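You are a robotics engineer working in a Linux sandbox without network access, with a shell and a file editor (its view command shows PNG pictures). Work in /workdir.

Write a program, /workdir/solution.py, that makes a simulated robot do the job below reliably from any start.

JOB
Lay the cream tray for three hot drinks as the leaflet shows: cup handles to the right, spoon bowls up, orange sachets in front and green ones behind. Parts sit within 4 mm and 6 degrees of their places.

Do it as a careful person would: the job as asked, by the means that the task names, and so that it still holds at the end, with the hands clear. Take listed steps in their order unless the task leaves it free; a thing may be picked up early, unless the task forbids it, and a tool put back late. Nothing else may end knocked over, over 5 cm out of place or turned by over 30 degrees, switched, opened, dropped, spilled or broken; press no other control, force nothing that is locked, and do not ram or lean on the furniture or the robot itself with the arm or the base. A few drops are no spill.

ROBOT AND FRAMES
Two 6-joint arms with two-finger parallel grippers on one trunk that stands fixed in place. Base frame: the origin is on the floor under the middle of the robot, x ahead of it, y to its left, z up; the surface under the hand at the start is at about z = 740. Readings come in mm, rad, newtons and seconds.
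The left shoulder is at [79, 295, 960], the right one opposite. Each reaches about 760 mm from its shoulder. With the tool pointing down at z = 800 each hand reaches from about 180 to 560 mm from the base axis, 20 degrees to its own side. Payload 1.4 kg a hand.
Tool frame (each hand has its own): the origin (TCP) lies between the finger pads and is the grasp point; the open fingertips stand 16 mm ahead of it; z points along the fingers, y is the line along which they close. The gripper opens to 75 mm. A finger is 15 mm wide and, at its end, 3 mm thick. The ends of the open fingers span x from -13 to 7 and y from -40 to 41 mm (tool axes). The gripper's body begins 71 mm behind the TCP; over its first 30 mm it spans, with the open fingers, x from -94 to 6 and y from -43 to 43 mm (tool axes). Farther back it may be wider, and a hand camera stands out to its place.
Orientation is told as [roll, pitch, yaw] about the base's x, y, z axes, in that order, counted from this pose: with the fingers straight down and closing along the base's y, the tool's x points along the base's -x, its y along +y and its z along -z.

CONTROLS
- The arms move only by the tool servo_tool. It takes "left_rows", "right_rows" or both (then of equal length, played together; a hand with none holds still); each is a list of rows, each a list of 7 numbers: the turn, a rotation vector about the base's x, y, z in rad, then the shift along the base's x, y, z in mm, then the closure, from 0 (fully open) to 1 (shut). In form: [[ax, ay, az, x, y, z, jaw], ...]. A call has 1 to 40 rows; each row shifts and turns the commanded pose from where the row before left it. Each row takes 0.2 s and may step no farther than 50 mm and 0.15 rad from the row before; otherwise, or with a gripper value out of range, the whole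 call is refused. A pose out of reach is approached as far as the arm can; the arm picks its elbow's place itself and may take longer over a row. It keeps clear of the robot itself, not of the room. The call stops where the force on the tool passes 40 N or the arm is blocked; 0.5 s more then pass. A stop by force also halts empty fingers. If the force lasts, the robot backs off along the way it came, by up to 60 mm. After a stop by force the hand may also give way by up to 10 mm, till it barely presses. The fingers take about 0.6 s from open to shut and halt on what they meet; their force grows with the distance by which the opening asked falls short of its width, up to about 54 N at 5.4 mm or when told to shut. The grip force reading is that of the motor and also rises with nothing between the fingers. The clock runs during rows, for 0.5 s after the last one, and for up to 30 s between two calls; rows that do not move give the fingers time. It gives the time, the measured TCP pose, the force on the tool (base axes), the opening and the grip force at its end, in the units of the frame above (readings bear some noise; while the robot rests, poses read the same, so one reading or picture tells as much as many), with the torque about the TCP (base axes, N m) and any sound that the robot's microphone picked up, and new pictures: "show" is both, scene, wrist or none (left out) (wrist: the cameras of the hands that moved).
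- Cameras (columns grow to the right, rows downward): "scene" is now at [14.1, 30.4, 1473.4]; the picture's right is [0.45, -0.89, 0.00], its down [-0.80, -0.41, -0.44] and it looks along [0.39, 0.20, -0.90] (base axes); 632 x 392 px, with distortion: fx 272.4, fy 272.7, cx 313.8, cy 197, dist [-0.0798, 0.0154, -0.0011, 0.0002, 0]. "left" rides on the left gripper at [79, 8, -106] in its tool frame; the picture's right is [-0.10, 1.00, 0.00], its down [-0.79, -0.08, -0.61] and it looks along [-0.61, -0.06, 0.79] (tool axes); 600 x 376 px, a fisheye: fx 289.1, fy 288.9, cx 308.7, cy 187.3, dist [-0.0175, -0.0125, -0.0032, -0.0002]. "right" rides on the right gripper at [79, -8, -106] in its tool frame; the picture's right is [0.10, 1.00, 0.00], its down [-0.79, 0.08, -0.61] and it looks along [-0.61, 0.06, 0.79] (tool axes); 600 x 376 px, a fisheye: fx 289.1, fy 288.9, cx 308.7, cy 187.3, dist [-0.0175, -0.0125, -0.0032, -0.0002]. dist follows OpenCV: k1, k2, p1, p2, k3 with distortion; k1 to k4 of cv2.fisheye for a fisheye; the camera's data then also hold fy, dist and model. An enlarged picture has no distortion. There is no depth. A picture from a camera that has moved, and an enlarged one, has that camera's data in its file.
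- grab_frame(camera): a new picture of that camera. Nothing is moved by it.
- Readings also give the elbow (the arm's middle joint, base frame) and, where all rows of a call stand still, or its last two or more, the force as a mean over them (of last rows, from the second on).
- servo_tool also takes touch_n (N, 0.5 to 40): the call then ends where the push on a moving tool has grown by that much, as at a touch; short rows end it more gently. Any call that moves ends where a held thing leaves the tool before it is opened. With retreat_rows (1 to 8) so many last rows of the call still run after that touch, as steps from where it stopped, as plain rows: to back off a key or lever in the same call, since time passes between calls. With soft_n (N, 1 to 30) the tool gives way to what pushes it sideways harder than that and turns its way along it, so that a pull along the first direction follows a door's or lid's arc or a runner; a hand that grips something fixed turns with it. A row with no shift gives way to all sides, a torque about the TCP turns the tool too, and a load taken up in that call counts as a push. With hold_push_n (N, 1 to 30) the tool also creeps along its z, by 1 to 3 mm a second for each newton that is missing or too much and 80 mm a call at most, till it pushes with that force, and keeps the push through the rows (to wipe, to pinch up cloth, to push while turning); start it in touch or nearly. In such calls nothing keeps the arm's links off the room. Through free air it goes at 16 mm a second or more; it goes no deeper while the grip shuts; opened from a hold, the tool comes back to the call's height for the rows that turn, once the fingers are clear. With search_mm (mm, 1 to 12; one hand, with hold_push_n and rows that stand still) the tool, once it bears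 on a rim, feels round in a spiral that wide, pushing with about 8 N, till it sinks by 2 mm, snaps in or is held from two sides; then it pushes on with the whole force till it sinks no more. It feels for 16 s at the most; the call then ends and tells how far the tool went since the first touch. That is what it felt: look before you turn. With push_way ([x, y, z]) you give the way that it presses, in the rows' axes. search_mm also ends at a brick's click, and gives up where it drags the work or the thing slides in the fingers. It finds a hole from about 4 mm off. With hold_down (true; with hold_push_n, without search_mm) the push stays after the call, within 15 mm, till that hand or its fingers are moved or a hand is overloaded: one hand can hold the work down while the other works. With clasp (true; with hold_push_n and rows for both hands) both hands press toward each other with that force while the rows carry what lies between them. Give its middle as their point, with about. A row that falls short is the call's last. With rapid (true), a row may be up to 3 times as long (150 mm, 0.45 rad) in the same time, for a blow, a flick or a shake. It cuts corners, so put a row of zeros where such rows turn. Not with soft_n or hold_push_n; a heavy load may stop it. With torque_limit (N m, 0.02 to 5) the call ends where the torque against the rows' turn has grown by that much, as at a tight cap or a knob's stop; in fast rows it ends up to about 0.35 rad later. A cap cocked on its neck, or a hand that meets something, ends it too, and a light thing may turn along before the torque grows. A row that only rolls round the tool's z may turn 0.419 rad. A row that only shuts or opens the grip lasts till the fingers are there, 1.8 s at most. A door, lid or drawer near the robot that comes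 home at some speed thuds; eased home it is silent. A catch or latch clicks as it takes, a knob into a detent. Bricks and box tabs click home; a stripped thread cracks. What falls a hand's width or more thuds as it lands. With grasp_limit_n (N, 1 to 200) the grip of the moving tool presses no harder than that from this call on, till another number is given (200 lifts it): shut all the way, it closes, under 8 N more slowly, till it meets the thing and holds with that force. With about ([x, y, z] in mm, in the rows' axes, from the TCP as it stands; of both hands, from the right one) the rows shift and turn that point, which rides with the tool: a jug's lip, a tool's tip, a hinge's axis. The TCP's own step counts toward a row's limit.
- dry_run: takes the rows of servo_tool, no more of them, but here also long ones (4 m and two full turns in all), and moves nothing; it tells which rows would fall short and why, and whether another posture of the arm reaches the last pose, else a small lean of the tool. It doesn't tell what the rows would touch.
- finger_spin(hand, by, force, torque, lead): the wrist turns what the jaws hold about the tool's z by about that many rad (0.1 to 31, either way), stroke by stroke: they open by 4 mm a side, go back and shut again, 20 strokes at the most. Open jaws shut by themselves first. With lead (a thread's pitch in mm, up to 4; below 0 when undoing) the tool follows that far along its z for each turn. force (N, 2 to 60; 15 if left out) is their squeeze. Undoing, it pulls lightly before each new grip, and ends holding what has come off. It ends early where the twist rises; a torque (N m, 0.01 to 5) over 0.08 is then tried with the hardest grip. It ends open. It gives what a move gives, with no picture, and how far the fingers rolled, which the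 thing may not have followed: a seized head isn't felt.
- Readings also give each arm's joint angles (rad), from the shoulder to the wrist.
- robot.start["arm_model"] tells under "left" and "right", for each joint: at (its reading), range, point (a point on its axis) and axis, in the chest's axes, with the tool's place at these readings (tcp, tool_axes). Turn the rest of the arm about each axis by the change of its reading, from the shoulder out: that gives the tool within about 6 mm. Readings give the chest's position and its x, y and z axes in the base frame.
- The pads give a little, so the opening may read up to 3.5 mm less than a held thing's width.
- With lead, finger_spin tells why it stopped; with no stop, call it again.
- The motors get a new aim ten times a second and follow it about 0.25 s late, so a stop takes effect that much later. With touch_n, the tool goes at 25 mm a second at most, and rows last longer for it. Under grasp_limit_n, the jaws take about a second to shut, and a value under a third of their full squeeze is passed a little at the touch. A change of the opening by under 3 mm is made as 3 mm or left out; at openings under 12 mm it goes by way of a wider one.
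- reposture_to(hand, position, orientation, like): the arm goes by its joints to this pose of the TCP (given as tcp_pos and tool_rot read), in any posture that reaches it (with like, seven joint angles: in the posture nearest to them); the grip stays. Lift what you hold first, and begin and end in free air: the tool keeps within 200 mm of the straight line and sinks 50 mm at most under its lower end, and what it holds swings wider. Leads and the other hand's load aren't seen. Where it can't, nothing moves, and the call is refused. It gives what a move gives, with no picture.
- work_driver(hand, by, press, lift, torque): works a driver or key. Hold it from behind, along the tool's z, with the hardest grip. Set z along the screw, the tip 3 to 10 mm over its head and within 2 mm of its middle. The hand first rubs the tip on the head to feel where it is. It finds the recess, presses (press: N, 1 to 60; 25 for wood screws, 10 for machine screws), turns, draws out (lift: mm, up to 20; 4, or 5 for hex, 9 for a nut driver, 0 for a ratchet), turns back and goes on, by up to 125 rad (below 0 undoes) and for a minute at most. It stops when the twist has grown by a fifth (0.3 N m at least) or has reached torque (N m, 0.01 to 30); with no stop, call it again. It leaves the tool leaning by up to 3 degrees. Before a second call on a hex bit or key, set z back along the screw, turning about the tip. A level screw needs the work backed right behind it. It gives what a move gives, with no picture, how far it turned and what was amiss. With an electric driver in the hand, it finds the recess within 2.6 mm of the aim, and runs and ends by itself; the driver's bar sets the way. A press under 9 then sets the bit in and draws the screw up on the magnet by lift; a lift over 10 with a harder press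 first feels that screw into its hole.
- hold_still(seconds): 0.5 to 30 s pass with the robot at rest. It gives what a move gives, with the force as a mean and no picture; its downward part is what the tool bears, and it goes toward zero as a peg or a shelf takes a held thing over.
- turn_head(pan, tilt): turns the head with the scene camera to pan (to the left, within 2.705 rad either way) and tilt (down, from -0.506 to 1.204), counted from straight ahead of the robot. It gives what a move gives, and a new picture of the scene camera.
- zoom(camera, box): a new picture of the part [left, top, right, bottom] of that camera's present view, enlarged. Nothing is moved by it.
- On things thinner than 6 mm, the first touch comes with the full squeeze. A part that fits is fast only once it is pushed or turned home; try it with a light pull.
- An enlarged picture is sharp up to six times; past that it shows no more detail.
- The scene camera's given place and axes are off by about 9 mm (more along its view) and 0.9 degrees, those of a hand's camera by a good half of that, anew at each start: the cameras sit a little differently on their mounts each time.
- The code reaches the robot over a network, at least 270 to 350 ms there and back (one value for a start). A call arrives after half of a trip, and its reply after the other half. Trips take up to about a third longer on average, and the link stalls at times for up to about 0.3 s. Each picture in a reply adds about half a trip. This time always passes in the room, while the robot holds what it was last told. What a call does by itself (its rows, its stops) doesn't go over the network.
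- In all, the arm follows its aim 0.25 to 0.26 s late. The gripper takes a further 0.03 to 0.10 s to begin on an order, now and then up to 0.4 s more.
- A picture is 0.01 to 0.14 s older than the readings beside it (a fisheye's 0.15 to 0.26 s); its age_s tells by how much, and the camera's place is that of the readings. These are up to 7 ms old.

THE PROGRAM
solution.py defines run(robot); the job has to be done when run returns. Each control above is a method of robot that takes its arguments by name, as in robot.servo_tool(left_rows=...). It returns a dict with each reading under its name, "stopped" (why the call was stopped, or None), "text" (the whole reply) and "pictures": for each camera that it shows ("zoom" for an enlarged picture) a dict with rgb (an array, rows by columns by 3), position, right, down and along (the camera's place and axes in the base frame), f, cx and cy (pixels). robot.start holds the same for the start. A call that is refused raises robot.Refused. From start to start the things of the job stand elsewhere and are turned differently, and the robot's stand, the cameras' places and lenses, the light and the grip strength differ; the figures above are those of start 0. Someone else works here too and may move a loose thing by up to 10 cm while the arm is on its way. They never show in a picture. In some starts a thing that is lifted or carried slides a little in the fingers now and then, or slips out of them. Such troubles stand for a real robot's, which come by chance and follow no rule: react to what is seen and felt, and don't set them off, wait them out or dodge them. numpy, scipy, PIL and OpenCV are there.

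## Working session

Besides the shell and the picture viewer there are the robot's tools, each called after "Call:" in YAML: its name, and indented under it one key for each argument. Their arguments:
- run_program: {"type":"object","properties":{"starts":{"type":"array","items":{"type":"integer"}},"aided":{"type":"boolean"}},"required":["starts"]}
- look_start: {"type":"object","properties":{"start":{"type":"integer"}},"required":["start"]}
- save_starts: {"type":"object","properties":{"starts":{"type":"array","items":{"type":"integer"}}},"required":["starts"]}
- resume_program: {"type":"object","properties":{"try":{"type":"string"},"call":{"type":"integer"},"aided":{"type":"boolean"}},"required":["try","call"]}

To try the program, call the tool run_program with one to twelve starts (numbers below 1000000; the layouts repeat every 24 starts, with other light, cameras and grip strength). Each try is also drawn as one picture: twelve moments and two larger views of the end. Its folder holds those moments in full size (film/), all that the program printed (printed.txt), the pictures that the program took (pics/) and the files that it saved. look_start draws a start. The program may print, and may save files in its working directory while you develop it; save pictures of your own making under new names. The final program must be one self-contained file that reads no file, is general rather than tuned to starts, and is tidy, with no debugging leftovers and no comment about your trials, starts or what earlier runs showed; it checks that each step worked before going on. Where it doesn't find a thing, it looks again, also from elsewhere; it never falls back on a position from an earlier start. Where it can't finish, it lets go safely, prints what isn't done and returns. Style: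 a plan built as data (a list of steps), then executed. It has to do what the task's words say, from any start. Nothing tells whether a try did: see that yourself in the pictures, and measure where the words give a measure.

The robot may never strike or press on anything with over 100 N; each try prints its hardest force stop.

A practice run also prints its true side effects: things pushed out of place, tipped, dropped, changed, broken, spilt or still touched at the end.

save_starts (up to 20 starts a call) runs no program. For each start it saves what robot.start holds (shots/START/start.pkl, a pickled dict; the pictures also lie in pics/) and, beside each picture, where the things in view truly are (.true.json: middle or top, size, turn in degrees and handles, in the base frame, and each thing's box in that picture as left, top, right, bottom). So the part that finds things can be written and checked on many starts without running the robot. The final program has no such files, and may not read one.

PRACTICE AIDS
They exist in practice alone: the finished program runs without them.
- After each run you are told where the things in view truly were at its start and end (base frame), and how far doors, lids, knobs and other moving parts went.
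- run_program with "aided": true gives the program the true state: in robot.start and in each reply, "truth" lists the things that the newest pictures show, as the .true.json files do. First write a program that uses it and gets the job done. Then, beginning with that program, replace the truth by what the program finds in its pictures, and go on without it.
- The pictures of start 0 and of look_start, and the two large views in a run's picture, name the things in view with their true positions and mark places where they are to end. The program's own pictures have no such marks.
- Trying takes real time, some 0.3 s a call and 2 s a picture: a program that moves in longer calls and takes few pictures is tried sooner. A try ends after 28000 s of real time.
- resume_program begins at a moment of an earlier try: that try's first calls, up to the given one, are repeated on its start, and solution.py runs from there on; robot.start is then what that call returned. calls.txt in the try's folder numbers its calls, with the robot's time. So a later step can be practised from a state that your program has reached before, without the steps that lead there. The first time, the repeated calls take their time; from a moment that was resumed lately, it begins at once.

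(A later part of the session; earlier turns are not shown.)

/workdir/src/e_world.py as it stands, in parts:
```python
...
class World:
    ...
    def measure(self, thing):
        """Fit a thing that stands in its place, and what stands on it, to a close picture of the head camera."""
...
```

Call:
run_program:
  starts: [28,42,70,53,58,60,25,37,43,31,45,39]
  aided: true

```text
start 28: the program ran to its end; ended at 2951 s after 1605 calls; force stops 0; side effects: none; picture: runs/029_start28/film.png
truly, at the start (base frame, mm): cream guest tray middle [470.0, 170.0, 768.0], turned -90.0 degrees; red saucer middle [479.0, 497.0, 759.0], turned 33.0 degrees; red cup middle [416.0, -95.0, 775.0], turned 60.0 degrees; green saucer middle [650.0, 670.0, 750.0], turned -131.0 degrees; green cup middle [341.0, -207.0, 775.0], turned 0.0 degrees; blue saucer middle [300.0, 469.0, 759.0], turned -69.0 degrees; blue cup middle [317.0, -100.0, 775.0], turned 10.0 degrees; small mesh holder middle [712.0, 491.0, 776.0], turned -28.0 degrees; little spoon middle [494.0, -262.0, 814.0], turned -90.0 degrees; little spoon middle [536.0, -262.0, 814.0], turned -90.0 degrees; little spoon middle [578.0, -262.0, 814.0], turned -90.0 degrees; green sachet middle [548.0, -177.0, 794.0], turned -90.0 degrees; green sachet middle [521.0, -107.0, 794.0], turned -90.0 degrees; purple sachet middle [575.0, -107.0, 794.0], turned -90.0 degrees; purple sachet middle [521.0, -177.0, 794.0], turned -90.0 degrees; orange sachet middle [575.0, -177.0, 794.0], turned -90.0 degrees
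truly, at the end (base frame, mm): cream guest tray middle [470.0, 170.0, 768.0], turned -90.0 degrees; red saucer middle [408.0, 298.0, 763.0], turned 18.0 degrees; red cup middle [408.0, 285.0, 784.0], turned -90.0 degrees; green saucer middle [408.0, 170.0, 763.0], turned 173.0 degrees; green cup middle [408.0, 159.0, 784.0], turned -88.0 degrees; blue saucer middle [408.0, 42.0, 763.0], turned -84.0 degrees; blue cup middle [409.0, 31.0, 784.0], turned -88.0 degrees; small mesh holder middle [541.0, 320.0, 789.0], turned -89.0 degrees; little spoon middle [531.0, 303.0, 818.0], turned 151.0 degrees; little spoon middle [531.0, 337.0, 818.0], turned 29.0 degrees; little spoon middle [564.0, 321.0, 818.0], turned -85.0 degrees; green sachet middle [570.0, 227.0, 795.0], turned -90.0 degrees; green sachet middle [569.0, 156.0, 795.0], turned -90.0 degrees; purple sachet middle [542.0, 226.0, 795.0], turned -90.0 degrees; purple sachet middle [542.0, 157.0, 795.0], turned -90.0 degrees; orange sachet middle [514.0, 226.0, 795.0], turned -90.0 degrees
gsac 0.3/0.4; psac 0.8/0.7; osac 0.1/0.6; gsac 0.2/0.4; gsac 0.8/0.7; psac 0.9/0.7; psac 0.3/0.4; osac 0.8/0.8; osac 0.5/0.6; hhol 1.2/0.6; sspo 2.0/2.8; sspo 3.2/7.5; sspo 2.9/3.7; sspo 2.1/1.9; sspo 0.2/0.7; sspo 0.5/0.7; wjar 1.2/0.0; yjar 0.6/0.0; wlid 1.0/0.0; <the yellow lid slipped from the left hand>; <FOUND yellow lid True>; ylid 0.5/0.0; bsau 0.5/0.0; gsau 0.5/0.0; rsau 0.2/0.0; rcup 1.1/0.7; gcup 0.3/2.0; bcup 0.6/1.2 calls 1605 clock 2940.6

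start 42: the program ran to its end; ended at 2814 s after 1596 calls; force stops 0; side effects: none; picture: runs/029_start42/film.png
truly, at the start (base frame, mm): cream guest tray middle [420.0, 120.0, 768.0], turned -90.0 degrees; red saucer middle [383.0, 589.0, 757.0], turned 153.0 degrees; red cup middle [366.0, -145.0, 775.0], turned 60.0 degrees; green saucer middle [485.0, 410.0, 759.0], turned -90.0 degrees; green cup middle [266.0, -268.0, 775.0], turned -15.0 degrees; blue saucer middle [287.0, 421.0, 759.0], turned 110.0 degrees; blue cup middle [267.0, -150.0, 775.0], turned 10.0 degrees; small mesh holder middle [534.0, 628.0, 776.0], turned -21.0 degrees; little spoon middle [443.0, -312.0, 814.0], turned -90.0 degrees; little spoon middle [485.0, -312.0, 814.0], turned -90.0 degrees; little spoon middle [527.0, -312.0, 814.0], turned -90.0 degrees; green sachet middle [498.0, -227.0, 794.0], turned -90.0 degrees; green sachet middle [471.0, -157.0, 794.0], turned -90.0 degrees; purple sachet middle [525.0, -157.0, 794.0], turned -90.0 degrees; purple sachet middle [471.0, -227.0, 794.0], turned -90.0 degrees; orange sachet middle [525.0, -227.0, 794.0], turned -90.0 degrees
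truly, at the end (base frame, mm): cream guest tray middle [420.0, 120.0, 768.0], turned -90.0 degrees; red saucer middle [358.0, 247.0, 763.0], turned 31.0 degrees; red cup middle [359.0, 236.0, 784.0], turned -91.0 degrees; green saucer middle [358.0, 120.0, 763.0], turned -152.0 degrees; green cup middle [357.0, 110.0, 784.0], turned -89.0 degrees; blue saucer middle [359.0, -8.0, 764.0], turned 95.0 degrees; blue cup middle [359.0, -19.0, 784.0], turned -90.0 degrees; small mesh holder middle [493.0, 268.0, 789.0], turned -94.0 degrees; little spoon middle [485.0, 286.0, 818.0], turned 27.0 degrees; little spoon middle [482.0, 252.0, 818.0], turned 148.0 degrees; little spoon middle [513.0, 267.0, 818.0], turned -89.0 degrees; green sachet middle [519.0, 177.0, 795.0], turned -90.0 degrees; green sachet middle [519.0, 106.0, 795.0], turned -90.0 degrees; purple sachet middle [492.0, 177.0, 795.0], turned -90.0 degrees; purple sachet middle [492.0, 105.0, 795.0], turned -91.0 degrees; orange sachet middle [465.0, 106.0, 795.0], turned -90.0 degrees
gsac 0.1/0.4; psac 0.7/0.7; osac 0.4/1.2; gsac 0.7/0.7; gsac 0.8/0.9; psac 0.7/0.7; osac 0.2/0.7; hhol 1.5/0.8; sspo 2.5/2.6; sspo 1.6/1.6; sspo 2.0/1.9; sspo 0.4/0.8; sspo 0.9/0.8; sspo 4.3/4.6; sspo 0.6/0.6; sspo 0.1/0.3; wjar 1.0/0.0; yjar 0.6/0.0; wlid 1.2/0.0; ylid 0.4/0.0; bsau 1.1/0.0; gsau 0.5/0.0; rsau 1.2/0.0; rcup 1.4/0.1; gcup 1.6/1.2; bcup 0.8/0.0 calls 1596 clock 2804.3

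start 70: the program ran to its end; ended at 3948 s after 2215 calls; force stops 0; side effects: none; picture: runs/029_start70/film.png
truly, at the start (base frame, mm): cream guest tray middle [470.0, 133.0, 768.0], turned -90.0 degrees; red saucer middle [380.0, 605.0, 757.0], turned -128.0 degrees; red cup middle [415.0, -132.0, 775.0], turned 60.0 degrees; green saucer middle [536.0, 423.0, 759.0], turned -90.0 degrees; green cup middle [315.0, -255.0, 775.0], turned -15.0 degrees; blue saucer middle [374.0, 422.0, 759.0], turned -122.0 degrees; blue cup middle [316.0, -136.0, 775.0], turned 10.0 degrees; small mesh holder middle [625.0, 537.0, 783.0], turned 69.0 degrees; little spoon middle [492.0, -299.0, 814.0], turned -90.0 degrees; little spoon middle [534.0, -299.0, 814.0], turned -90.0 degrees; little spoon middle [576.0, -299.0, 814.0], turned -90.0 degrees; green sachet middle [547.0, -214.0, 794.0], turned -90.0 degrees; green sachet middle [520.0, -144.0, 794.0], turned -90.0 degrees; purple sachet middle [574.0, -144.0, 794.0], turned -90.0 degrees; purple sachet middle [520.0, -214.0, 794.0], turned -90.0 degrees; orange sachet middle [574.0, -214.0, 794.0], turned -90.0 degrees
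truly, at the end (base frame, mm): cream guest tray middle [472.0, 133.0, 768.0], turned -90.0 degrees; red saucer middle [410.0, 262.0, 763.0], turned 174.0 degrees; red cup middle [410.0, 251.0, 784.0], turned -91.0 degrees; green saucer middle [410.0, 134.0, 763.0], turned -151.0 degrees; green cup middle [407.0, 122.0, 784.0], turned -93.0 degrees; blue saucer middle [409.0, 6.0, 763.0], turned -136.0 degrees; blue cup middle [407.0, -7.0, 784.0], turned -92.0 degrees; small mesh holder middle [543.0, 283.0, 789.0], turned 29.0 degrees; little spoon middle [533.0, 267.0, 818.0], turned 138.0 degrees; little spoon middle [563.0, 281.0, 818.0], turned -89.0 degrees; little spoon middle [550.0, 275.0, 804.0], turned 58.0 degrees; green sachet middle [570.0, 188.0, 795.0], turned -90.0 degrees; green sachet middle [570.0, 119.0, 795.0], turned -90.0 degrees; purple sachet middle [543.0, 188.0, 795.0], turned -90.0 degrees; purple sachet middle [543.0, 119.0, 795.0], turned -90.0 degrees; orange sachet middle [517.0, 189.0, 795.0], turned -90.0 degrees
Not done: spoon on the holder
Not done: spoon on the holder
gsac 0.3/0.3; psac 0.8/1.1; psac 0.2/0.4; osac 0.5/0.8; gsac 0.2/0.4; gsac 0.5/0.3; psac 0.5/0.7; osac 0.6/0.6; osac 0.7/1.2; <the holder is not where it should be>; <MOVED holder >; <FOUND holder True>; hhol 0.7/0.1; sspo 2.1/3.0; <the left arm stopped: row 1 (row 1: the arm can't take that pose from this posture; short by 0.0 mm and 0.07 rad)>; sspo 0.6/1.2; hhol 0.6/0.9; sspo 2.5/3.0; sspo 0.5/0.6; sspo 2.0/1.2; wjar 1.2/0.0; yjar 0.8/0.0; wlid 0.8/0.0; ylid 0.9/0.0; bsau 0.3/0.0; gsau 0.3/0.0; rsau 1.1/0.0; rcup 0.5/0.3; gcup 0.8/2.3; bcup 1.6/0.3; gsac 0.9/0.8; <the spoon does not go down into its place>; <the spoon does not go down into its place>; sspo 9.0/8.4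; sspo 2.6/2.7; <there is no way to bring the spoon to its place>; <there is no way to bring the spoon to its place>; <there is no way to bring the spoon to its place>; <there is no way to bring the spoon to its place> calls 2215 clock 3929.3

start 53: the program ran to its end; ended at 2931 s after 1629 calls; force stops 0; side effects: none; picture: runs/029_start53/film.png
truly, at the start (base frame, mm): cream guest tray middle [416.0, 235.0, 768.0], turned -91.0 degrees; red saucer middle [367.0, 676.0, 759.0], turned -120.0 degrees; red cup middle [359.0, -29.0, 775.0], turned 59.0 degrees; green saucer middle [584.0, 574.0, 755.0], turned -20.0 degrees; green cup middle [258.0, -151.0, 775.0], turned -16.0 degrees; blue saucer middle [265.0, 522.0, 759.0], turned -91.0 degrees; blue cup middle [260.0, -33.0, 775.0], turned 9.0 degrees; small mesh holder middle [528.0, 743.0, 776.0], turned 164.0 degrees; little spoon middle [435.0, -197.0, 814.0], turned -91.0 degrees; little spoon middle [477.0, -198.0, 814.0], turned -91.0 degrees; little spoon middle [519.0, -198.0, 814.0], turned -91.0 degrees; green sachet middle [490.0, -113.0, 794.0], turned -91.0 degrees; green sachet middle [464.0, -42.0, 794.0], turned -91.0 degrees; purple sachet middle [518.0, -43.0, 794.0], turned -91.0 degrees; purple sachet middle [463.0, -112.0, 794.0], turned -91.0 degrees; orange sachet middle [517.0, -113.0, 794.0], turned -91.0 degrees
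truly, at the end (base frame, mm): cream guest tray middle [417.0, 235.0, 768.0], turned -91.0 degrees; red saucer middle [356.0, 363.0, 763.0], turned 150.0 degrees; red cup middle [357.0, 350.0, 784.0], turned -91.0 degrees; green saucer middle [355.0, 235.0, 763.0], turned -95.0 degrees; green cup middle [355.0, 223.0, 784.0], turned -92.0 degrees; blue saucer middle [353.0, 107.0, 763.0], turned -137.0 degrees; blue cup middle [355.0, 96.0, 784.0], turned -90.0 degrees; small mesh holder middle [491.0, 384.0, 789.0], turned 148.0 degrees; little spoon middle [510.0, 383.0, 818.0], turned -90.0 degrees; little spoon middle [479.0, 368.0, 818.0], turned 149.0 degrees; little spoon middle [483.0, 402.0, 818.0], turned 28.0 degrees; green sachet middle [517.0, 289.0, 795.0], turned -91.0 degrees; green sachet middle [515.0, 220.0, 795.0], turned -91.0 degrees; purple sachet middle [489.0, 289.0, 795.0], turned -91.0 degrees; purple sachet middle [488.0, 221.0, 795.0], turned -91.0 degrees; orange sachet middle [462.0, 290.0, 795.0], turned -91.0 degrees
gsac 0.3/0.5; psac 0.7/0.9; osac 0.6/1.2; gsac 0.6/0.8; psac 0.6/1.0; osac 1.0/1.4; osac 0.5/1.0; <the holder slipped from the left hand>; <FOUND holder True>; hhol 1.0/0.1; sspo 1.4/1.4; sspo 0.2/1.3; sspo 1.3/2.7; sspo 0.3/0.9; sspo 2.1/2.0; sspo 1.5/1.4; sspo 1.2/1.0; wjar 1.1/0.0; yjar 1.3/0.0; wlid 1.0/0.0; ylid 0.6/0.0; bsau 0.3/0.0; gsau 0.7/0.0; rsau 0.5/0.0; rcup 1.1/0.2; gcup 0.8/1.2; bcup 1.9/0.9 calls 1629 clock 2920.5

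start 58: the program ran to its end; ended at 3005 s after 1650 calls; force stops 0; side effects: none; picture: runs/029_start58/film.png
truly, at the start (base frame, mm): cream guest tray middle [470.0, 170.0, 768.0], turned -90.0 degrees; red saucer middle [428.0, 638.0, 757.0], turned 84.0 degrees; red cup middle [416.0, -95.0, 775.0], turned 60.0 degrees; green saucer middle [535.0, 460.0, 759.0], turned -90.0 degrees; green cup middle [316.0, -218.0, 775.0], turned -15.0 degrees; blue saucer middle [315.0, 455.0, 759.0], turned -90.0 degrees; blue cup middle [317.0, -100.0, 775.0], turned 10.0 degrees; small mesh holder middle [721.0, 485.0, 776.0], turned -98.0 degrees; little spoon middle [493.0, -262.0, 814.0], turned -90.0 degrees; little spoon middle [535.0, -262.0, 814.0], turned -90.0 degrees; little spoon middle [577.0, -262.0, 814.0], turned -90.0 degrees; green sachet middle [548.0, -177.0, 794.0], turned -90.0 degrees; green sachet middle [521.0, -107.0, 794.0], turned -90.0 degrees; purple sachet middle [575.0, -107.0, 794.0], turned -90.0 degrees; purple sachet middle [521.0, -177.0, 794.0], turned -90.0 degrees; orange sachet middle [575.0, -177.0, 794.0], turned -90.0 degrees
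truly, at the end (base frame, mm): cream guest tray middle [470.0, 170.0, 768.0], turned -90.0 degrees; red saucer middle [408.0, 299.0, 764.0], turned 42.0 degrees; red cup middle [410.0, 287.0, 784.0], turned -89.0 degrees; green saucer middle [409.0, 170.0, 763.0], turned -166.0 degrees; green cup middle [409.0, 157.0, 784.0], turned -86.0 degrees; blue saucer middle [408.0, 42.0, 763.0], turned -106.0 degrees; blue cup middle [409.0, 30.0, 784.0], turned -88.0 degrees; small mesh holder middle [543.0, 319.0, 789.0], turned -92.0 degrees; little spoon middle [561.0, 319.0, 818.0], turned -90.0 degrees; little spoon middle [534.0, 302.0, 818.0], turned 151.0 degrees; little spoon middle [534.0, 336.0, 818.0], turned 31.0 degrees; green sachet middle [569.0, 225.0, 795.0], turned -90.0 degrees; green sachet middle [569.0, 155.0, 795.0], turned -90.0 degrees; purple sachet middle [542.0, 225.0, 795.0], turned -90.0 degrees; purple sachet middle [542.0, 155.0, 795.0], turned -90.0 degrees; orange sachet middle [515.0, 225.0, 795.0], turned -90.0 degrees
gsac 0.5/0.3; psac 0.7/0.7; osac 0.5/1.0; gsac 0.8/0.8; gsac 0.8/0.4; psac 0.4/0.8; osac 0.7/0.7; osac 0.5/0.7; hhol 1.7/0.4; sspo 1.7/1.6; sspo 0.5/2.3; sspo 1.7/2.1; sspo 1.5/1.4; sspo 0.5/1.0; wjar 1.6/0.0; yjar 0.7/0.0; wlid 0.7/0.0; ylid 0.5/0.0; bsau 0.3/0.0; gsau 0.8/0.0; rsau 1.0/0.0; rcup 1.0/1.1; gcup 1.0/2.5; bcup 2.0/1.0; wjar 0.3/0.0; bcup 1.2/1.7 calls 1650 clock 2993.8

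start 60: the program ran to its end; ended at 3987 s after 2258 calls; force stops 0; side effects: none; picture: runs/029_start60/film.png
truly, at the start (base frame, mm): cream guest tray middle [470.0, 170.0, 768.0], turned -90.0 degrees; red saucer middle [432.0, 674.0, 750.0], turned -14.0 degrees; red cup middle [416.0, -95.0, 775.0], turned 60.0 degrees; green saucer middle [708.0, 490.0, 750.0], turned -84.0 degrees; green cup middle [330.0, -225.0, 775.0], turned -36.0 degrees; blue saucer middle [364.0, 454.0, 759.0], turned 68.0 degrees; blue cup middle [317.0, -100.0, 775.0], turned 10.0 degrees; small mesh holder middle [620.0, 695.0, 776.0], turned 16.0 degrees; little spoon middle [493.0, -262.0, 814.0], turned -90.0 degrees; little spoon middle [535.0, -262.0, 814.0], turned -90.0 degrees; little spoon middle [577.0, -262.0, 814.0], turned -90.0 degrees; green sachet middle [548.0, -177.0, 794.0], turned -90.0 degrees; green sachet middle [521.0, -107.0, 794.0], turned -90.0 degrees; purple sachet middle [575.0, -107.0, 794.0], turned -90.0 degrees; purple sachet middle [521.0, -177.0, 794.0], turned -90.0 degrees; orange sachet middle [575.0, -177.0, 794.0], turned -90.0 degrees
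truly, at the end (base frame, mm): cream guest tray middle [470.0, 170.0, 768.0], turned -90.0 degrees; red saucer middle [408.0, 298.0, 763.0], turned -29.0 degrees; red cup middle [409.0, 286.0, 784.0], turned -91.0 degrees; green saucer middle [408.0, 169.0, 763.0], turned -145.0 degrees; green cup middle [407.0, 158.0, 784.0], turned -92.0 degrees; blue saucer middle [408.0, 42.0, 763.0], turned 67.0 degrees; blue cup middle [408.0, 32.0, 784.0], turned -91.0 degrees; small mesh holder middle [541.0, 320.0, 789.0], turned 46.0 degrees; little spoon middle [537.0, 300.0, 818.0], turned 153.0 degrees; little spoon middle [560.0, 325.0, 818.0], turned -82.0 degrees; little spoon middle [527.0, 334.0, 818.0], turned 38.0 degrees; green sachet middle [569.0, 226.0, 795.0], turned -90.0 degrees; green sachet middle [570.0, 156.0, 795.0], turned -90.0 degrees; purple sachet middle [542.0, 226.0, 795.0], turned -90.0 degrees; purple sachet middle [542.0, 154.0, 795.0], turned -90.0 degrees; orange sachet middle [515.0, 225.0, 795.0], turned -90.0 degrees
Not done: holder on the tray
gsac 0.5/0.6; psac 1.2/1.0; osac 0.1/0.6; gsac 0.5/0.8; gsac 0.6/1.7; psac 0.9/1.0; psac 0.2/0.5; osac 0.8/1.0; osac 0.6/0.8; <the holder is not where it should be>; <the holder is not where it should be>; hhol 1.2/2.6; hhol 1.1/0.8; sspo 0.6/0.6; hhol 0.5/0.9; sspo 1.8/1.5; sspo 2.1/1.5; <there is no way to bring the holder to its place>; <there is no way to bring the holder to its place>; sspo 1.9/2.2; sspo 2.1/1.8; sspo 2.5/5.4; sspo 2.2/2.1; sspo 3.4/3.6; wjar 1.1/0.0; yjar 0.9/0.0; wlid 0.7/0.0; ylid 1.3/0.0; bsau 0.7/0.0; gsau 0.9/0.0; rsau 0.9/0.0; rcup 0.9/0.5; sspo 0.2/3.1; sspo 1.6/2.4; gcup 0.6/2.0; bcup 1.9/0.7 calls 2258 clock 3977.2

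start 25: the program ran to its end; ended at 2836 s after 1551 calls; force stops 0; side effects: none; picture: runs/029_start25/film.png
truly, at the start (base frame, mm): cream guest tray middle [466.0, 186.0, 768.0], turned -90.0 degrees; red saucer middle [413.0, 623.0, 759.0], turned 99.0 degrees; red cup middle [412.0, -79.0, 775.0], turned 60.0 degrees; green saucer middle [531.0, 476.0, 759.0], turned -90.0 degrees; green cup middle [313.0, -202.0, 775.0], turned -15.0 degrees; blue saucer middle [277.0, 480.0, 759.0], turned -3.0 degrees; blue cup middle [313.0, -84.0, 775.0], turned 10.0 degrees; small mesh holder middle [703.0, 495.0, 776.0], turned 71.0 degrees; little spoon middle [490.0, -246.0, 814.0], turned -90.0 degrees; little spoon middle [532.0, -246.0, 814.0], turned -90.0 degrees; little spoon middle [574.0, -246.0, 814.0], turned -90.0 degrees; green sachet middle [544.0, -161.0, 794.0], turned -90.0 degrees; green sachet middle [517.0, -91.0, 794.0], turned -90.0 degrees; purple sachet middle [571.0, -91.0, 794.0], turned -90.0 degrees; purple sachet middle [517.0, -161.0, 794.0], turned -90.0 degrees; orange sachet middle [571.0, -161.0, 794.0], turned -90.0 degrees
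truly, at the end (base frame, mm): cream guest tray middle [466.0, 186.0, 768.0], turned -90.0 degrees; red saucer middle [404.0, 314.0, 763.0], turned 68.0 degrees; red cup middle [405.0, 300.0, 784.0], turned -89.0 degrees; green saucer middle [404.0, 186.0, 763.0], turned -137.0 degrees; green cup middle [405.0, 176.0, 784.0], turned -89.0 degrees; blue saucer middle [404.0, 58.0, 763.0], turned -19.0 degrees; blue cup middle [404.0, 48.0, 784.0], turned -91.0 degrees; small mesh holder middle [538.0, 333.0, 789.0], turned 25.0 degrees; little spoon middle [525.0, 317.0, 818.0], turned 148.0 degrees; little spoon middle [555.0, 332.0, 818.0], turned -90.0 degrees; little spoon middle [530.0, 351.0, 818.0], turned 28.0 degrees; green sachet middle [565.0, 242.0, 795.0], turned -90.0 degrees; green sachet middle [565.0, 172.0, 795.0], turned -90.0 degrees; purple sachet middle [538.0, 242.0, 795.0], turned -90.0 degrees; purple sachet middle [538.0, 170.0, 795.0], turned -90.0 degrees; orange sachet middle [511.0, 240.0, 795.0], turned -90.0 degrees
gsac 0.3/0.5; psac 1.1/0.9; osac 0.7/1.1; gsac 0.9/0.9; gsac 0.1/0.3; psac 1.0/0.9; psac 0.5/0.6; osac 0.9/0.9; osac 1.1/1.4; hhol 1.1/3.0; sspo 1.3/1.2; sspo 2.4/3.8; sspo 2.0/1.7; sspo 0.2/2.5; sspo 0.5/0.8; wjar 0.3/0.0; yjar 0.8/0.0; <the white lid is not where it should be>; <MOVED white lid >; <FOUND white lid True>; wlid 0.7/0.0; ylid 0.6/0.0; bsau 0.3/0.0; gsau 0.1/0.0; rsau 1.2/0.0; rcup 1.7/1.2; gcup 1.8/0.6; bcup 1.3/0.6 calls 1551 clock 2825.9

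start 37: the program ran to its end; ended at 3198 s after 1796 calls; force stops 0; side effects: none; picture: runs/029_start37/film.png
truly, at the start (base frame, mm): cream guest tray middle [470.0, 120.0, 768.0], turned -90.0 degrees; red saucer middle [410.0, 515.0, 759.0], turned -90.0 degrees; red cup middle [416.0, -145.0, 775.0], turned 60.0 degrees; green saucer middle [715.0, 418.0, 750.0], turned 171.0 degrees; green cup middle [316.0, -268.0, 775.0], turned -15.0 degrees; blue saucer middle [315.0, 405.0, 759.0], turned -90.0 degrees; blue cup middle [317.0, -150.0, 775.0], turned 10.0 degrees; small mesh holder middle [533.0, 592.0, 783.0], turned 5.0 degrees; little spoon middle [493.0, -312.0, 814.0], turned -90.0 degrees; little spoon middle [535.0, -312.0, 814.0], turned -90.0 degrees; little spoon middle [577.0, -312.0, 814.0], turned -90.0 degrees; green sachet middle [548.0, -227.0, 794.0], turned -90.0 degrees; green sachet middle [521.0, -157.0, 794.0], turned -90.0 degrees; purple sachet middle [575.0, -157.0, 794.0], turned -90.0 degrees; purple sachet middle [521.0, -227.0, 794.0], turned -90.0 degrees; orange sachet middle [575.0, -227.0, 794.0], turned -90.0 degrees
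truly, at the end (base frame, mm): cream guest tray middle [470.0, 120.0, 768.0], turned -90.0 degrees; red saucer middle [407.0, 249.0, 763.0], turned -120.0 degrees; red cup middle [407.0, 238.0, 784.0], turned -89.0 degrees; green saucer middle [408.0, 121.0, 764.0], turned 126.0 degrees; green cup middle [405.0, 109.0, 784.0], turned -92.0 degrees; blue saucer middle [408.0, -8.0, 763.0], turned -91.0 degrees; blue cup middle [407.0, -19.0, 784.0], turned -88.0 degrees; small mesh holder middle [540.0, 269.0, 789.0], turned -90.0 degrees; little spoon middle [529.0, 252.0, 818.0], turned 152.0 degrees; little spoon middle [556.0, 269.0, 818.0], turned -89.0 degrees; little spoon middle [531.0, 287.0, 818.0], turned 29.0 degrees; green sachet middle [566.0, 177.0, 795.0], turned -90.0 degrees; green sachet middle [568.0, 106.0, 795.0], turned -90.0 degrees; purple sachet middle [541.0, 175.0, 795.0], turned -90.0 degrees; purple sachet middle [542.0, 106.0, 795.0], turned -91.0 degrees; orange sachet middle [515.0, 106.0, 795.0], turned -90.0 degrees
gsac 0.4/0.4; psac 1.5/1.8; osac 0.6/1.0; gsac 0.7/1.3; gsac 3.3/3.8; gsac 3.0/3.5; psac 1.4/1.4; psac 0.6/0.8; osac 0.8/1.1; osac 0.7/1.1; hhol 0.7/0.1; sspo 1.4/1.2; sspo 4.1/5.4; sspo 2.9/6.9; hhol 0.9/0.2; sspo 2.8/2.8; sspo 0.2/1.6; sspo 2.4/2.4; sspo 0.5/1.3; wjar 1.0/0.0; yjar 1.0/0.0; wlid 0.7/0.0; ylid 0.4/0.0; <MOVED green cup >; <FOUND green cup True>; bsau 1.0/0.0; gsau 1.1/0.0; rsau 0.8/0.0; rcup 1.1/0.4; gcup 1.3/7.7; bcup 1.5/2.3 calls 1796 clock 3187.5

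start 43: the program ran to its end; ended at 1517 s after 752 calls; force stops 0; side effects: none; picture: runs/029_start43/film.png
truly, at the start (base frame, mm): cream guest tray middle [468.0, 241.0, 768.0], turned -89.0 degrees; red saucer middle [480.0, 780.0, 750.0], turned -91.0 degrees; red cup middle [417.0, -25.0, 775.0], turned 61.0 degrees; green saucer middle [502.0, 512.0, 759.0], turned 92.0 degrees; green cup middle [319.0, -149.0, 775.0], turned -14.0 degrees; blue saucer middle [311.0, 524.0, 759.0], turned -89.0 degrees; blue cup middle [318.0, -31.0, 775.0], turned 11.0 degrees; small mesh holder middle [700.0, 599.0, 776.0], turned -65.0 degrees; little spoon middle [496.0, -191.0, 814.0], turned -89.0 degrees; little spoon middle [538.0, -191.0, 814.0], turned -89.0 degrees; green sachet middle [550.0, -106.0, 794.0], turned -89.0 degrees; green sachet middle [522.0, -36.0, 794.0], turned -89.0 degrees; purple sachet middle [576.0, -35.0, 794.0], turned -89.0 degrees; purple sachet middle [523.0, -106.0, 794.0], turned -89.0 degrees; orange sachet middle [577.0, -105.0, 794.0], turned -89.0 degrees; orange sachet middle [549.0, -36.0, 794.0], turned -89.0 degrees
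truly, at the end (base frame, mm): cream guest tray middle [468.0, 241.0, 768.0], turned -89.0 degrees; red saucer middle [480.0, 780.0, 750.0], turned -91.0 degrees; red cup middle [417.0, -25.0, 775.0], turned 61.0 degrees; green saucer middle [502.0, 512.0, 759.0], turned 92.0 degrees; green cup middle [319.0, -149.0, 775.0], turned -14.0 degrees; blue saucer middle [311.0, 524.0, 759.0], turned -89.0 degrees; blue cup middle [318.0, -31.0, 775.0], turned 11.0 degrees; small mesh holder middle [700.0, 599.0, 776.0], turned -65.0 degrees; little spoon middle [496.0, -191.0, 814.0], turned -89.0 degrees; little spoon middle [538.0, -191.0, 814.0], turned -89.0 degrees; little spoon middle [580.0, -190.0, 814.0], turned -89.0 degrees; green sachet middle [564.0, 298.0, 795.0], turned -90.0 degrees; green sachet middle [568.0, 228.0, 795.0], turned -90.0 degrees; purple sachet middle [537.0, 297.0, 795.0], turned -89.0 degrees; purple sachet middle [541.0, 229.0, 795.0], turned -89.0 degrees; orange sachet middle [557.0, -99.0, 794.0], turned -89.0 degrees
Not done: purple sachet on the tray
Not done: orange sachet on the tray
Not done: holder on the tray
Not done: spoon on the holder
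Not done: spoon on the holder
Not done: spoon on the holder
Not done: white jar on the tray
Not done: yellow jar on the tray
Not done: white lid on the white jar
Not done: yellow lid on the yellow jar
Not done: blue saucer on the tray
Not done: green saucer on the tray
Not done: red saucer on the tray
Not done: red cup on the red saucer
Not done: green cup on the green saucer
Not done: blue cup on the blue saucer
gsac 0.4/0.6; psac 2.0/1.5; osac 0.5/0.9; gsac 0.3/0.9; gsac 2.7/2.8; psac 2.8/3.1; <MOVED purple sachet >; <FOUND purple sachet False>; <FOUND purple sachet False>; <the left hand did not get the purple sachet>; <MOVED purple sachet >; <FOUND purple sachet False>; <FOUND purple sachet False>; <the left hand did not get the purple sachet>; <MOVED purple sachet >; <FOUND purple sachet False>; <FOUND purple sachet False>; <the purple sachet is not where it should be>; <MOVED purple sachet >; <FOUND purple sachet False>; <FOUND purple sachet False>; <the purple sachet cannot be found>; <FOUND purple sachet False>; <the purple sachet cannot be found>; <FOUND purple sachet False> calls 752 clock 1516.5

start 31: the program ran to its end; ended at 2829 s after 1573 calls; force stops 0; side effects: none; picture: runs/029_start31/film.png
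truly, at the start (base frame, mm): cream guest tray middle [416.0, 301.0, 768.0], turned -91.0 degrees; red saucer middle [378.0, 788.0, 755.0], turned -156.0 degrees; red cup middle [359.0, 37.0, 775.0], turned 59.0 degrees; green saucer middle [484.0, 590.0, 759.0], turned -91.0 degrees; green cup middle [259.0, -86.0, 775.0], turned -16.0 degrees; blue saucer middle [264.0, 587.0, 759.0], turned -91.0 degrees; blue cup middle [260.0, 32.0, 775.0], turned 9.0 degrees; small mesh holder middle [550.0, 744.0, 785.0], turned -39.0 degrees; little spoon middle [435.0, -131.0, 814.0], turned -91.0 degrees; little spoon middle [477.0, -132.0, 814.0], turned -91.0 degrees; little spoon middle [519.0, -132.0, 814.0], turned -91.0 degrees; green sachet middle [491.0, -47.0, 794.0], turned -91.0 degrees; green sachet middle [464.0, 24.0, 794.0], turned -91.0 degrees; purple sachet middle [518.0, 23.0, 794.0], turned -91.0 degrees; purple sachet middle [464.0, -46.0, 794.0], turned -91.0 degrees; orange sachet middle [518.0, -47.0, 794.0], turned -91.0 degrees
truly, at the end (base frame, mm): cream guest tray middle [416.0, 301.0, 768.0], turned -91.0 degrees; red saucer middle [356.0, 430.0, 763.0], turned 85.0 degrees; red cup middle [355.0, 419.0, 784.0], turned -87.0 degrees; green saucer middle [354.0, 301.0, 763.0], turned 180.0 degrees; green cup middle [355.0, 289.0, 784.0], turned -95.0 degrees; blue saucer middle [353.0, 174.0, 763.0], turned -135.0 degrees; blue cup middle [353.0, 162.0, 784.0], turned -90.0 degrees; small mesh holder middle [491.0, 450.0, 789.0], turned -90.0 degrees; little spoon middle [510.0, 450.0, 818.0], turned -89.0 degrees; little spoon middle [482.0, 433.0, 818.0], turned 150.0 degrees; little spoon middle [482.0, 467.0, 818.0], turned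 32.0 degrees; green sachet middle [516.0, 356.0, 795.0], turned -91.0 degrees; green sachet middle [515.0, 287.0, 795.0], turned -91.0 degrees; purple sachet middle [488.0, 356.0, 795.0], turned -91.0 degrees; purple sachet middle [488.0, 286.0, 795.0], turned -91.0 degrees; orange sachet middle [461.0, 357.0, 795.0], turned -91.0 degrees
gsac 0.7/0.6; psac 0.5/0.3; osac 0.2/0.8; gsac 0.2/0.2; psac 0.1/0.4; osac 0.8/0.7; osac 0.3/0.5; hhol 0.8/2.0; sspo 1.5/2.1; sspo 0.3/2.5; sspo 0.3/0.4; sspo 0.7/0.9; sspo 0.1/1.1; sspo 1.9/1.7; sspo 0.8/2.1; sspo 0.1/1.4; <the white jar is not where it should be>; <MOVED white jar >; <FOUND white jar True>; wjar 1.1/0.0; yjar 1.1/0.0; wlid 1.2/0.0; <the yellow lid is not where it should be>; <the left arm stopped: row 2 (row 2: the arm would meet the robot's body; short by 4.0 mm and 0.0 rad)>; ylid 1.2/0.0; bsau 0.4/0.0; gsau 1.0/0.0; rsau 1.2/0.0; rcup 1.4/1.1; rcup 1.3/2.1; gcup 1.5/3.4; bcup 0.4/0.2 calls 1573 clock 2818.4

start 45: the program ran to its end; ended at 3209 s after 1746 calls; force stops 0; side effects: none; picture: runs/029_start45/film.png
truly, at the start (base frame, mm): cream guest tray middle [420.0, 270.0, 768.0], turned -90.0 degrees; red saucer middle [360.0, 665.0, 759.0], turned -90.0 degrees; red cup middle [366.0, 5.0, 775.0], turned 60.0 degrees; green saucer middle [485.0, 560.0, 759.0], turned -90.0 degrees; green cup middle [266.0, -118.0, 775.0], turned -15.0 degrees; blue saucer middle [265.0, 555.0, 759.0], turned -90.0 degrees; blue cup middle [267.0, 0.0, 775.0], turned 10.0 degrees; small mesh holder middle [726.0, 599.0, 776.0], turned 44.0 degrees; little spoon middle [444.0, -162.0, 814.0], turned -90.0 degrees; little spoon middle [486.0, -162.0, 814.0], turned -90.0 degrees; little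 spoon middle [528.0, -162.0, 814.0], turned -90.0 degrees; green sachet middle [498.0, -77.0, 794.0], turned -90.0 degrees; green sachet middle [471.0, -7.0, 794.0], turned -90.0 degrees; purple sachet middle [525.0, -7.0, 794.0], turned -90.0 degrees; purple sachet middle [471.0, -77.0, 794.0], turned -90.0 degrees; orange sachet middle [525.0, -77.0, 794.0], turned -90.0 degrees
truly, at the end (base frame, mm): cream guest tray middle [420.0, 271.0, 768.0], turned -90.0 degrees; red saucer middle [359.0, 399.0, 763.0], turned -165.0 degrees; red cup middle [359.0, 386.0, 784.0], turned -90.0 degrees; green saucer middle [359.0, 271.0, 763.0], turned 165.0 degrees; green cup middle [358.0, 259.0, 784.0], turned -91.0 degrees; blue saucer middle [358.0, 142.0, 763.0], turned -135.0 degrees; blue cup middle [358.0, 132.0, 784.0], turned -90.0 degrees; small mesh holder middle [493.0, 420.0, 789.0], turned 36.0 degrees; little spoon middle [512.0, 422.0, 818.0], turned -83.0 degrees; little spoon middle [485.0, 402.0, 818.0], turned 153.0 degrees; little spoon middle [481.0, 436.0, 818.0], turned 31.0 degrees; green sachet middle [519.0, 326.0, 795.0], turned -90.0 degrees; green sachet middle [519.0, 257.0, 795.0], turned -90.0 degrees; purple sachet middle [492.0, 326.0, 795.0], turned -90.0 degrees; purple sachet middle [492.0, 256.0, 795.0], turned -90.0 degrees; orange sachet middle [466.0, 327.0, 795.0], turned -90.0 degrees
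Not done: holder on the tray
gsac 0.1/0.4; psac 0.8/0.5; osac 0.1/0.7; gsac 0.3/0.3; psac 0.2/0.5; osac 0.9/1.2; osac 0.3/0.9; <the holder slipped from the left hand>; <FOUND holder True>; hhol 4.1/0.0; hhol 0.3/0.4; sspo 1.8/2.4; sspo 2.1/2.9; sspo 2.0/3.4; sspo 0.6/0.9; sspo 0.9/0.9; sspo 5.3/4.9; sspo 1.7/1.5; <there is no way to bring the holder to its place>; <there is no way to bring the holder to its place>; sspo 0.6/0.6; wjar 1.0/0.0; <the yellow jar does not go down into its place>; <the yellow jar does not go down into its place>; yjar 3.9/0.1; yjar 0.9/0.0; yjar 1.1/0.0; wlid 0.4/0.0; ylid 0.5/0.0; bsau 1.3/0.0; gsau 1.4/0.0; rsau 1.1/0.0; rcup 0.9/0.1; gcup 0.8/0.5; bcup 0.9/0.3 calls 1746 clock 3198.0

start 39: the program ran to its end; ended at 2516 s after 1412 calls; force stops 0; side effects: none; picture: runs/029_start39/film.png
truly, at the start (base frame, mm): cream guest tray middle [420.0, 270.0, 768.0], turned -90.0 degrees; red saucer middle [388.0, 711.0, 759.0], turned -53.0 degrees; red cup middle [366.0, 5.0, 775.0], turned 60.0 degrees; green saucer middle [485.0, 560.0, 759.0], turned -90.0 degrees; green cup middle [263.0, -137.0, 775.0], turned -69.0 degrees; blue saucer middle [265.0, 555.0, 759.0], turned -90.0 degrees; blue cup middle [267.0, 0.0, 775.0], turned 10.0 degrees; small mesh holder middle [588.0, 730.0, 781.0], turned -1.0 degrees; little spoon middle [443.0, -162.0, 814.0], turned -90.0 degrees; little spoon middle [485.0, -162.0, 814.0], turned -90.0 degrees; little spoon middle [527.0, -162.0, 814.0], turned -90.0 degrees; green sachet middle [498.0, -77.0, 794.0], turned -90.0 degrees; green sachet middle [471.0, -7.0, 794.0], turned -90.0 degrees; purple sachet middle [525.0, -7.0, 794.0], turned -90.0 degrees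; purple sachet middle [471.0, -77.0, 794.0], turned -90.0 degrees; orange sachet middle [525.0, -77.0, 794.0], turned -90.0 degrees
truly, at the end (base frame, mm): cream guest tray middle [420.0, 270.0, 768.0], turned -90.0 degrees; red saucer middle [358.0, 398.0, 763.0], turned -128.0 degrees; red cup middle [360.0, 385.0, 784.0], turned -90.0 degrees; green saucer middle [358.0, 270.0, 763.0], turned -180.0 degrees; green cup middle [358.0, 260.0, 784.0], turned -91.0 degrees; blue saucer middle [358.0, 142.0, 763.0], turned -134.0 degrees; blue cup middle [358.0, 131.0, 784.0], turned -90.0 degrees; small mesh holder middle [493.0, 419.0, 789.0], turned -89.0 degrees; little spoon middle [513.0, 419.0, 818.0], turned -90.0 degrees; little spoon middle [481.0, 403.0, 818.0], turned 150.0 degrees; little spoon middle [483.0, 437.0, 818.0], turned 29.0 degrees; green sachet middle [519.0, 326.0, 795.0], turned -90.0 degrees; green sachet middle [519.0, 256.0, 795.0], turned -90.0 degrees; purple sachet middle [492.0, 326.0, 795.0], turned -90.0 degrees; purple sachet middle [491.0, 256.0, 795.0], turned -90.0 degrees; orange sachet middle [465.0, 327.0, 795.0], turned -90.0 degrees
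gsac 0.4/0.4; psac 0.5/0.5; osac 0.5/1.1; gsac 0.3/0.5; psac 0.1/0.6; osac 0.7/1.0; osac 0.9/0.8; hhol 0.8/0.4; sspo 0.7/1.3; sspo 4.3/5.0; sspo 1.9/1.9; sspo 0.5/0.6; sspo 1.9/1.9; sspo 0.5/0.5; sspo 0.4/0.5; wjar 0.7/0.0; <the yellow jar is not where it should be>; <MOVED yellow jar >; <FOUND yellow jar True>; yjar 1.2/0.0; wlid 1.2/0.0; ylid 1.0/0.0; bsau 0.7/0.0; gsau 0.7/0.0; rsau 0.6/0.0; rcup 1.5/0.2; gcup 2.1/0.0; bcup 0.8/0.2 calls 1412 clock 2506.7
```

```bash
cd /workdir; cat > dev/hs.sh <<'EOF'
#!/bin/bash
# holder/spoon story
awk '/^===== (holder|spoon)/{p=1} /^===== (white|yellow|blue|red|green|orange|purple)/{p=0} p' /workdir/runs/$1/log.txt | grep -E "^(route|placed|measure.*holder|TROUBLE|  lower|  at rim|  put cost)" | sed -E 's/measure L([0-9]+) holder [^ ]+ #. [^ ]+/M\1/; s/ 40\.[0-9] / /g; s/ 0\.0( |$)/ /g' | cut -c1-${2:-150}
EOF
chmod +x dev/hs.sh; dev/hs.sh 029_start60 | head -90
```

```text
route holder 4.9 left True False
  put cost 2.24 [2.2]
  lower 35.0 [ 4.1  4.2  1.5 -0.0 -1.3  1.0] [ 0.2 -0.5  0.9]
  lower 13.2 [ 5.2 -0.6  5.3 -3.8 -1.8  2.3] [ 0.1 -0.2  0.3]
  at rim [ 0.3 -0.3  0.7 -0.9  0.5 -0.6]
  lower 0 [-1.4 -1.1 -6.1  2.3  1.6 -2.9] [-1.4  0.1 -0.4]
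TROUBLE Trouble('the holder is not where it should be') call 648 carry_out:2319 put:2072 line_up:2053 watch:2046 watch:1957
  put cost 2.17 [2.2]
  lower 35.0 [ 2.9 -0.4 -0.1 -0.2 -1.0  0.3] [0.5 0.4 0.2]
TROUBLE again Trouble('the holder is not where it should be') call 666 attempt:2334 put:2072 line_up:2053 watch:2046 watch:1957
  put cost 2.7 [2.7]
  lower 35.0 [ 3.9  3.2  1.7  0.5 -0.9 -0.4] [-3.6 -3.0 -0.8]
  lower 7.0 [-1.1  0.1 -2.1 -0.3  0.4  0.3] [ 0.3 -0.1 -0.6]
  at rim [-0.1 -0.0  0.8 -0.4  0.4  0.4]
  lower 0 [ 0.1  0.2  1.0 -0.2  0.2  0.3] [ 0.1 -0.5 -0.3]
placed holder 1.2/2.6 mine 147.9 521.5 29.0 -16.3 TRUE 149.0 522.0 27.0 101.0 
M106 mine 146.1 519.4 28.9 -20.1 TRUE 149.0 522.0 27.0 101.0 
route holder 6.7 left True False
  put cost 4.68 [4.7]
  lower 35.0 [ 0.6  2.5 -0.8  0.2 -1.3  1.0] [-0.9  0.1  1.2]
  lower 13.2 [ 0.2  0.3  0.1 -0.0  0.1 -0.2] [-0.2  1.1 -0.2]
  at rim [ 0.2 -0.1  1.0 -0.1  0.2 -0.2]
  lower 0 [-0.5 -0.2  0.2 -0.2 -0.0 -0.3] [-2.1 -0.1  3.0]
placed holder 1.1/0.8 mine 73.0 149.6 -0.8 TRUE 73.0 150.0 120.0 
M115 mine 73.2 149.6 -0.2 TRUE 73.0 150.0 120.0 
route spoon 20.4 right True True
  put cost 6.42 [inf inf 6.4]
  lower 82.0 [ 2.0  6.6 -0.2  0.7 -0.6  0.1] [-0.9 -0.6  0.6] mine 73.4 149.5 0.2 TRUE 73.0 150.0 120.0 
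  lower 59.8 [-1.5 -1.1 -1.4 -0.0  0.8 -0.4] [-2.5  0.9 -0.8] mine 73.7 149.5 -0.4 TRUE 73.0 150.0 120.0 
  at rim [-0.1 -0.5 -0.5 -0.3  0.7 -0.4]
  lower 0 [-2.1 -1.2  1.7 -1.6  1.3  0.5] [-3.6  0.5  1.4] mine 72.6 148.9 41.1 0.4 TRUE 71.0 148.0 117.0 
  lower 59.8 [ 0.2 -3.1 -2.9  0.4  1.1 -3.3] [-1.6  0.8 -0.1] mine 72.3 148.0 -3.1 TRUE 72.0 147.0 113.0 
  at rim [-0.3 -0.4 -0.4   0.4 -0.6]
  lower 0 [-2.1 -1.0  -1.3  1.8 -0.5] [-0.9  0.9  0.7] mine 71.1 147.8 41.1 -3.4 TRUE 70.0 148.0 41.0 113.0 1.0
  lower 59.8 [-0.9 -0.5 -1.0  0.9  1.3 -2.8] [-1.5  0.5  1.0] mine 71.3 147.7 41.2 -6.2 TRUE 71.0 148.0 110.0 
  at rim [-0.5  0.1 -0.3  0.2  0.3 -0.1]
  lower 0 [-1.9 -1.0  2.1 -1.3  1.5  0.2] [0.1 1.3 2.8] mine 70.7 147.8 41.4 -6.0 TRUE 70.0 148.0 111.0 
placed spoon 0.6/0.6 mine 90.3 146.0 69.4 -6.1 0.6 TRUE 87.0 145.0 69.0 -7.0 4.0
M133 mine 69.9 148.1 41.4 -8.8 TRUE 70.0 148.0 111.0 
route holder left True False
  put cost [0.0]
  lower 35.0 [-2.5  0.5 -1.9 -0.1 -0.0  0.6] [-2.9 -0.6 -1.2]
  lower 13.2 [-1.1 -0.3 -1.8 -0.3  0.4 -0.5] [ 0.1 -0.2  0.3]
  at rim [ 0.5 -0.2 -0.2 -0.3  0.3 -0.4]
  lower 0 [-0.0 -0.2 -0.9 -0.6  0.5 -0.9] [ 0.5 -1.1  8.6]
placed holder 0.5/0.9 mine 72.7 148.4 0.9 TRUE 72.0 148.0 121.0 
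M142 mine 72.5 148.2 1.9 TRUE 72.0 148.0 121.0 
route spoon 15.4 right True True
  put cost 4.02 [4.0 inf inf]
  lower 82.0 [ 2.1  0.8  2.5  0.1 -1.3  0.6] [ 0.4 -0.7  1.2] mine 72.6 148.2 2.0 TRUE 72.0 148.0 121.0 
  lower 59.8 [ 0.3  1.2  1.9  0.3  1.4 -0.5] [-1.3  0.4 -0.3] mine 72.6 148.2 1.8 TRUE 72.0 148.0 121.0 
  at rim [-0.2 -0.3  0.4  0.3  1.4 -0.6]
  lower 0 [-2.9  1.0 -1.5  0.5  1.2 -0.1] [-2.7 -0.4  3.2] mine 72.6 148.2 1.8 TRUE 72.0 148.0 121.0 
  lower 59.8 [ 1.6 -0.8 -1.6 -0.7  0.3 -0.0] [-0.7 -0.3 -0.6] mine 72.1 148.3 1.6 TRUE 71.0 148.0 119.0 
  at rim [  0.5  0.2 -0.6  0.1  0.3]
  lower 0 [-1.5  0.8 -1.0 -0.2 -0.6  0.4] [-1.5  1.1  2.6] mine 72.1 148.3 1.6 TRUE 72.0 148.0 120.0 
placed spoon 1.8/1.5 mine 64.8 130.6 68.3 -119.4 1.5 TRUE 63.0 130.0 69.0 241.0 2.0
M158 mine 72.4 148.0 1.0 TRUE 72.0 148.0 121.0 
route spoon 15.9 right True True
  put cost 6.93 [6.9 8.9 inf]
  lower 82.0 [ 0.6  5.5  2.9 -0.1 -1.0  1.5] [-0.8 -0.4  1.2] mine 72.6 148.1 1.4 TRUE 72.0 148.0 121.0 
  lower 59.8 [-0.1 -1.3 -0.5 -0.1  0.5 -1.0] [-1.7  0.5  0.1] mine 72.7 147.7 0.7 TRUE 72.0 148.0 121.0 
  at rim [-0.0  0.5  0.4 -0.1  0.1 -0.9]
  lower 0 [-5.9 -2.2 -2.9 -0.4  0.2 -2.0] [-2.5  0.1  3.9] mine 72.7 147.7 0.7 TRUE 74.0 149.0 41.0 121.0 2.0
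  lower 59.8 [-3.4  0.8 -3.7 -0.2  2.1  2.8] [-1.0 -0.3  0.9] mine 72.3 148.3 3.3 TRUE 71.0 148.0 127.0 
  at rim [ 0.3 -0.1  0.8  0.2 -0.4  1.3]
  lower 0 [-5.7 -2.8 -2.9 -0.4  0.7 -0.4] [-3.0  0.2  5.9] mine 72.3 148.3 3.3 TRUE 72.0 149.0 41.0 129.0 2.0
  lower 59.8 [-2.5 -0.2 -2.8 -0.2  1.8  1.6] [-1.0  0.5 -0.4] mine 72.1 148.7 4.6 TRUE 70.0 148.0 136.0 
  at rim [ 0.4  0.2 -0.4 -0.2 -0.1  0.6]
  lower 0 [-2.1 -0.5 -2.4 -1.0 -0.2 -1.2] [-1.8 -1.0  4.4] mine 72.0 149.0 3.9 TRUE 72.0 150.0 134.0 
placed spoon 2.1/1.5 mine 62.3 163.0 68.5 123.7 1.5 TRUE 60.0 163.0 69.0 124.0 2.0
M176 mine 73.0 150.0 13.8 TRUE 72.0 150.0 134.0 
TROUBLE again Trouble('there is no way to bring the holder to its place') call 1220 attempt:2334 carry_out:2312 next_move:2306
TROUBLE again Trouble('there is no way to bring the holder to its place') call 1222 attempt:2334 carry_out:2312 next_move:2306
route spoon 5.1 left True False
  put cost 3.14 [inf 3.1 inf]
  lower 82.0 [ 2.4  0.7  3.6  0.3 -0.9 -0.7] [ 3.6  0.2 -0.3] mine 73.4 150.1 12.8 TRUE 73.0 150.0 133.0 
  lower 59.8 [ 0.4  -0.6  0.7  0.7 -0.5] [-2.4 -0.7  0.4] mine 73.5 150.1 12.3 TRUE 73.0 150.0 133.0 
  at rim [-1.5 -1.0 -0.9  0.8  0.9 -0.5]
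  lower 0 [ 0.3  0.5  0.8  1.2  1.5 -0.3] [-2.9 -0.6  2.0] mine 73.5 150.1 12.1 TRUE 73.0 150.0 133.0 
placed spoon 1.9/2.2 mine 90.4 154.9 68.7 3.7 1.8 TRUE 90.0 155.0 69.0 5.0 2.0
M185 mine 73.4 150.0 12.8 TRUE 73.0 150.0 133.0 
route spoon 5.4 left True False
  put cost 4.26 [4.3 6.3 inf]
  lower 82.0 [-4.9  1.1 -2.8 -0.1  0.6 -1.0] [-2.3 -0.2 -0.6] mine 73.6 149.7 41.0 14.1 TRUE 74.0 150.0 135.0 
  lower 59.8 [ 0.3 -0.8  -0.2 -0.6  0.0] [-0.7  0.3 -0.2] mine 73.8 149.7 41.0 14.0 TRUE 74.0 150.0 135.0 
  at rim [-0.3 -0.4 -0.3 -0.2 -0.5  0.0]
  lower 0 [-0.5  0.5  0.5  0.2 -1.4 -0.0] [-0.1  0.7  6.0] mine 73.8 149.8 14.1 TRUE 74.0 149.0 135.0 
placed spoon 2.1/1.8 mine 69.5 133.3 69.0 -112.2 1.7 TRUE 69.0 132.0 69.0 247.0 2.0
M194 mine 73.8 149.5 41.0 14.2 TRUE 74.0 149.0 135.0 
```

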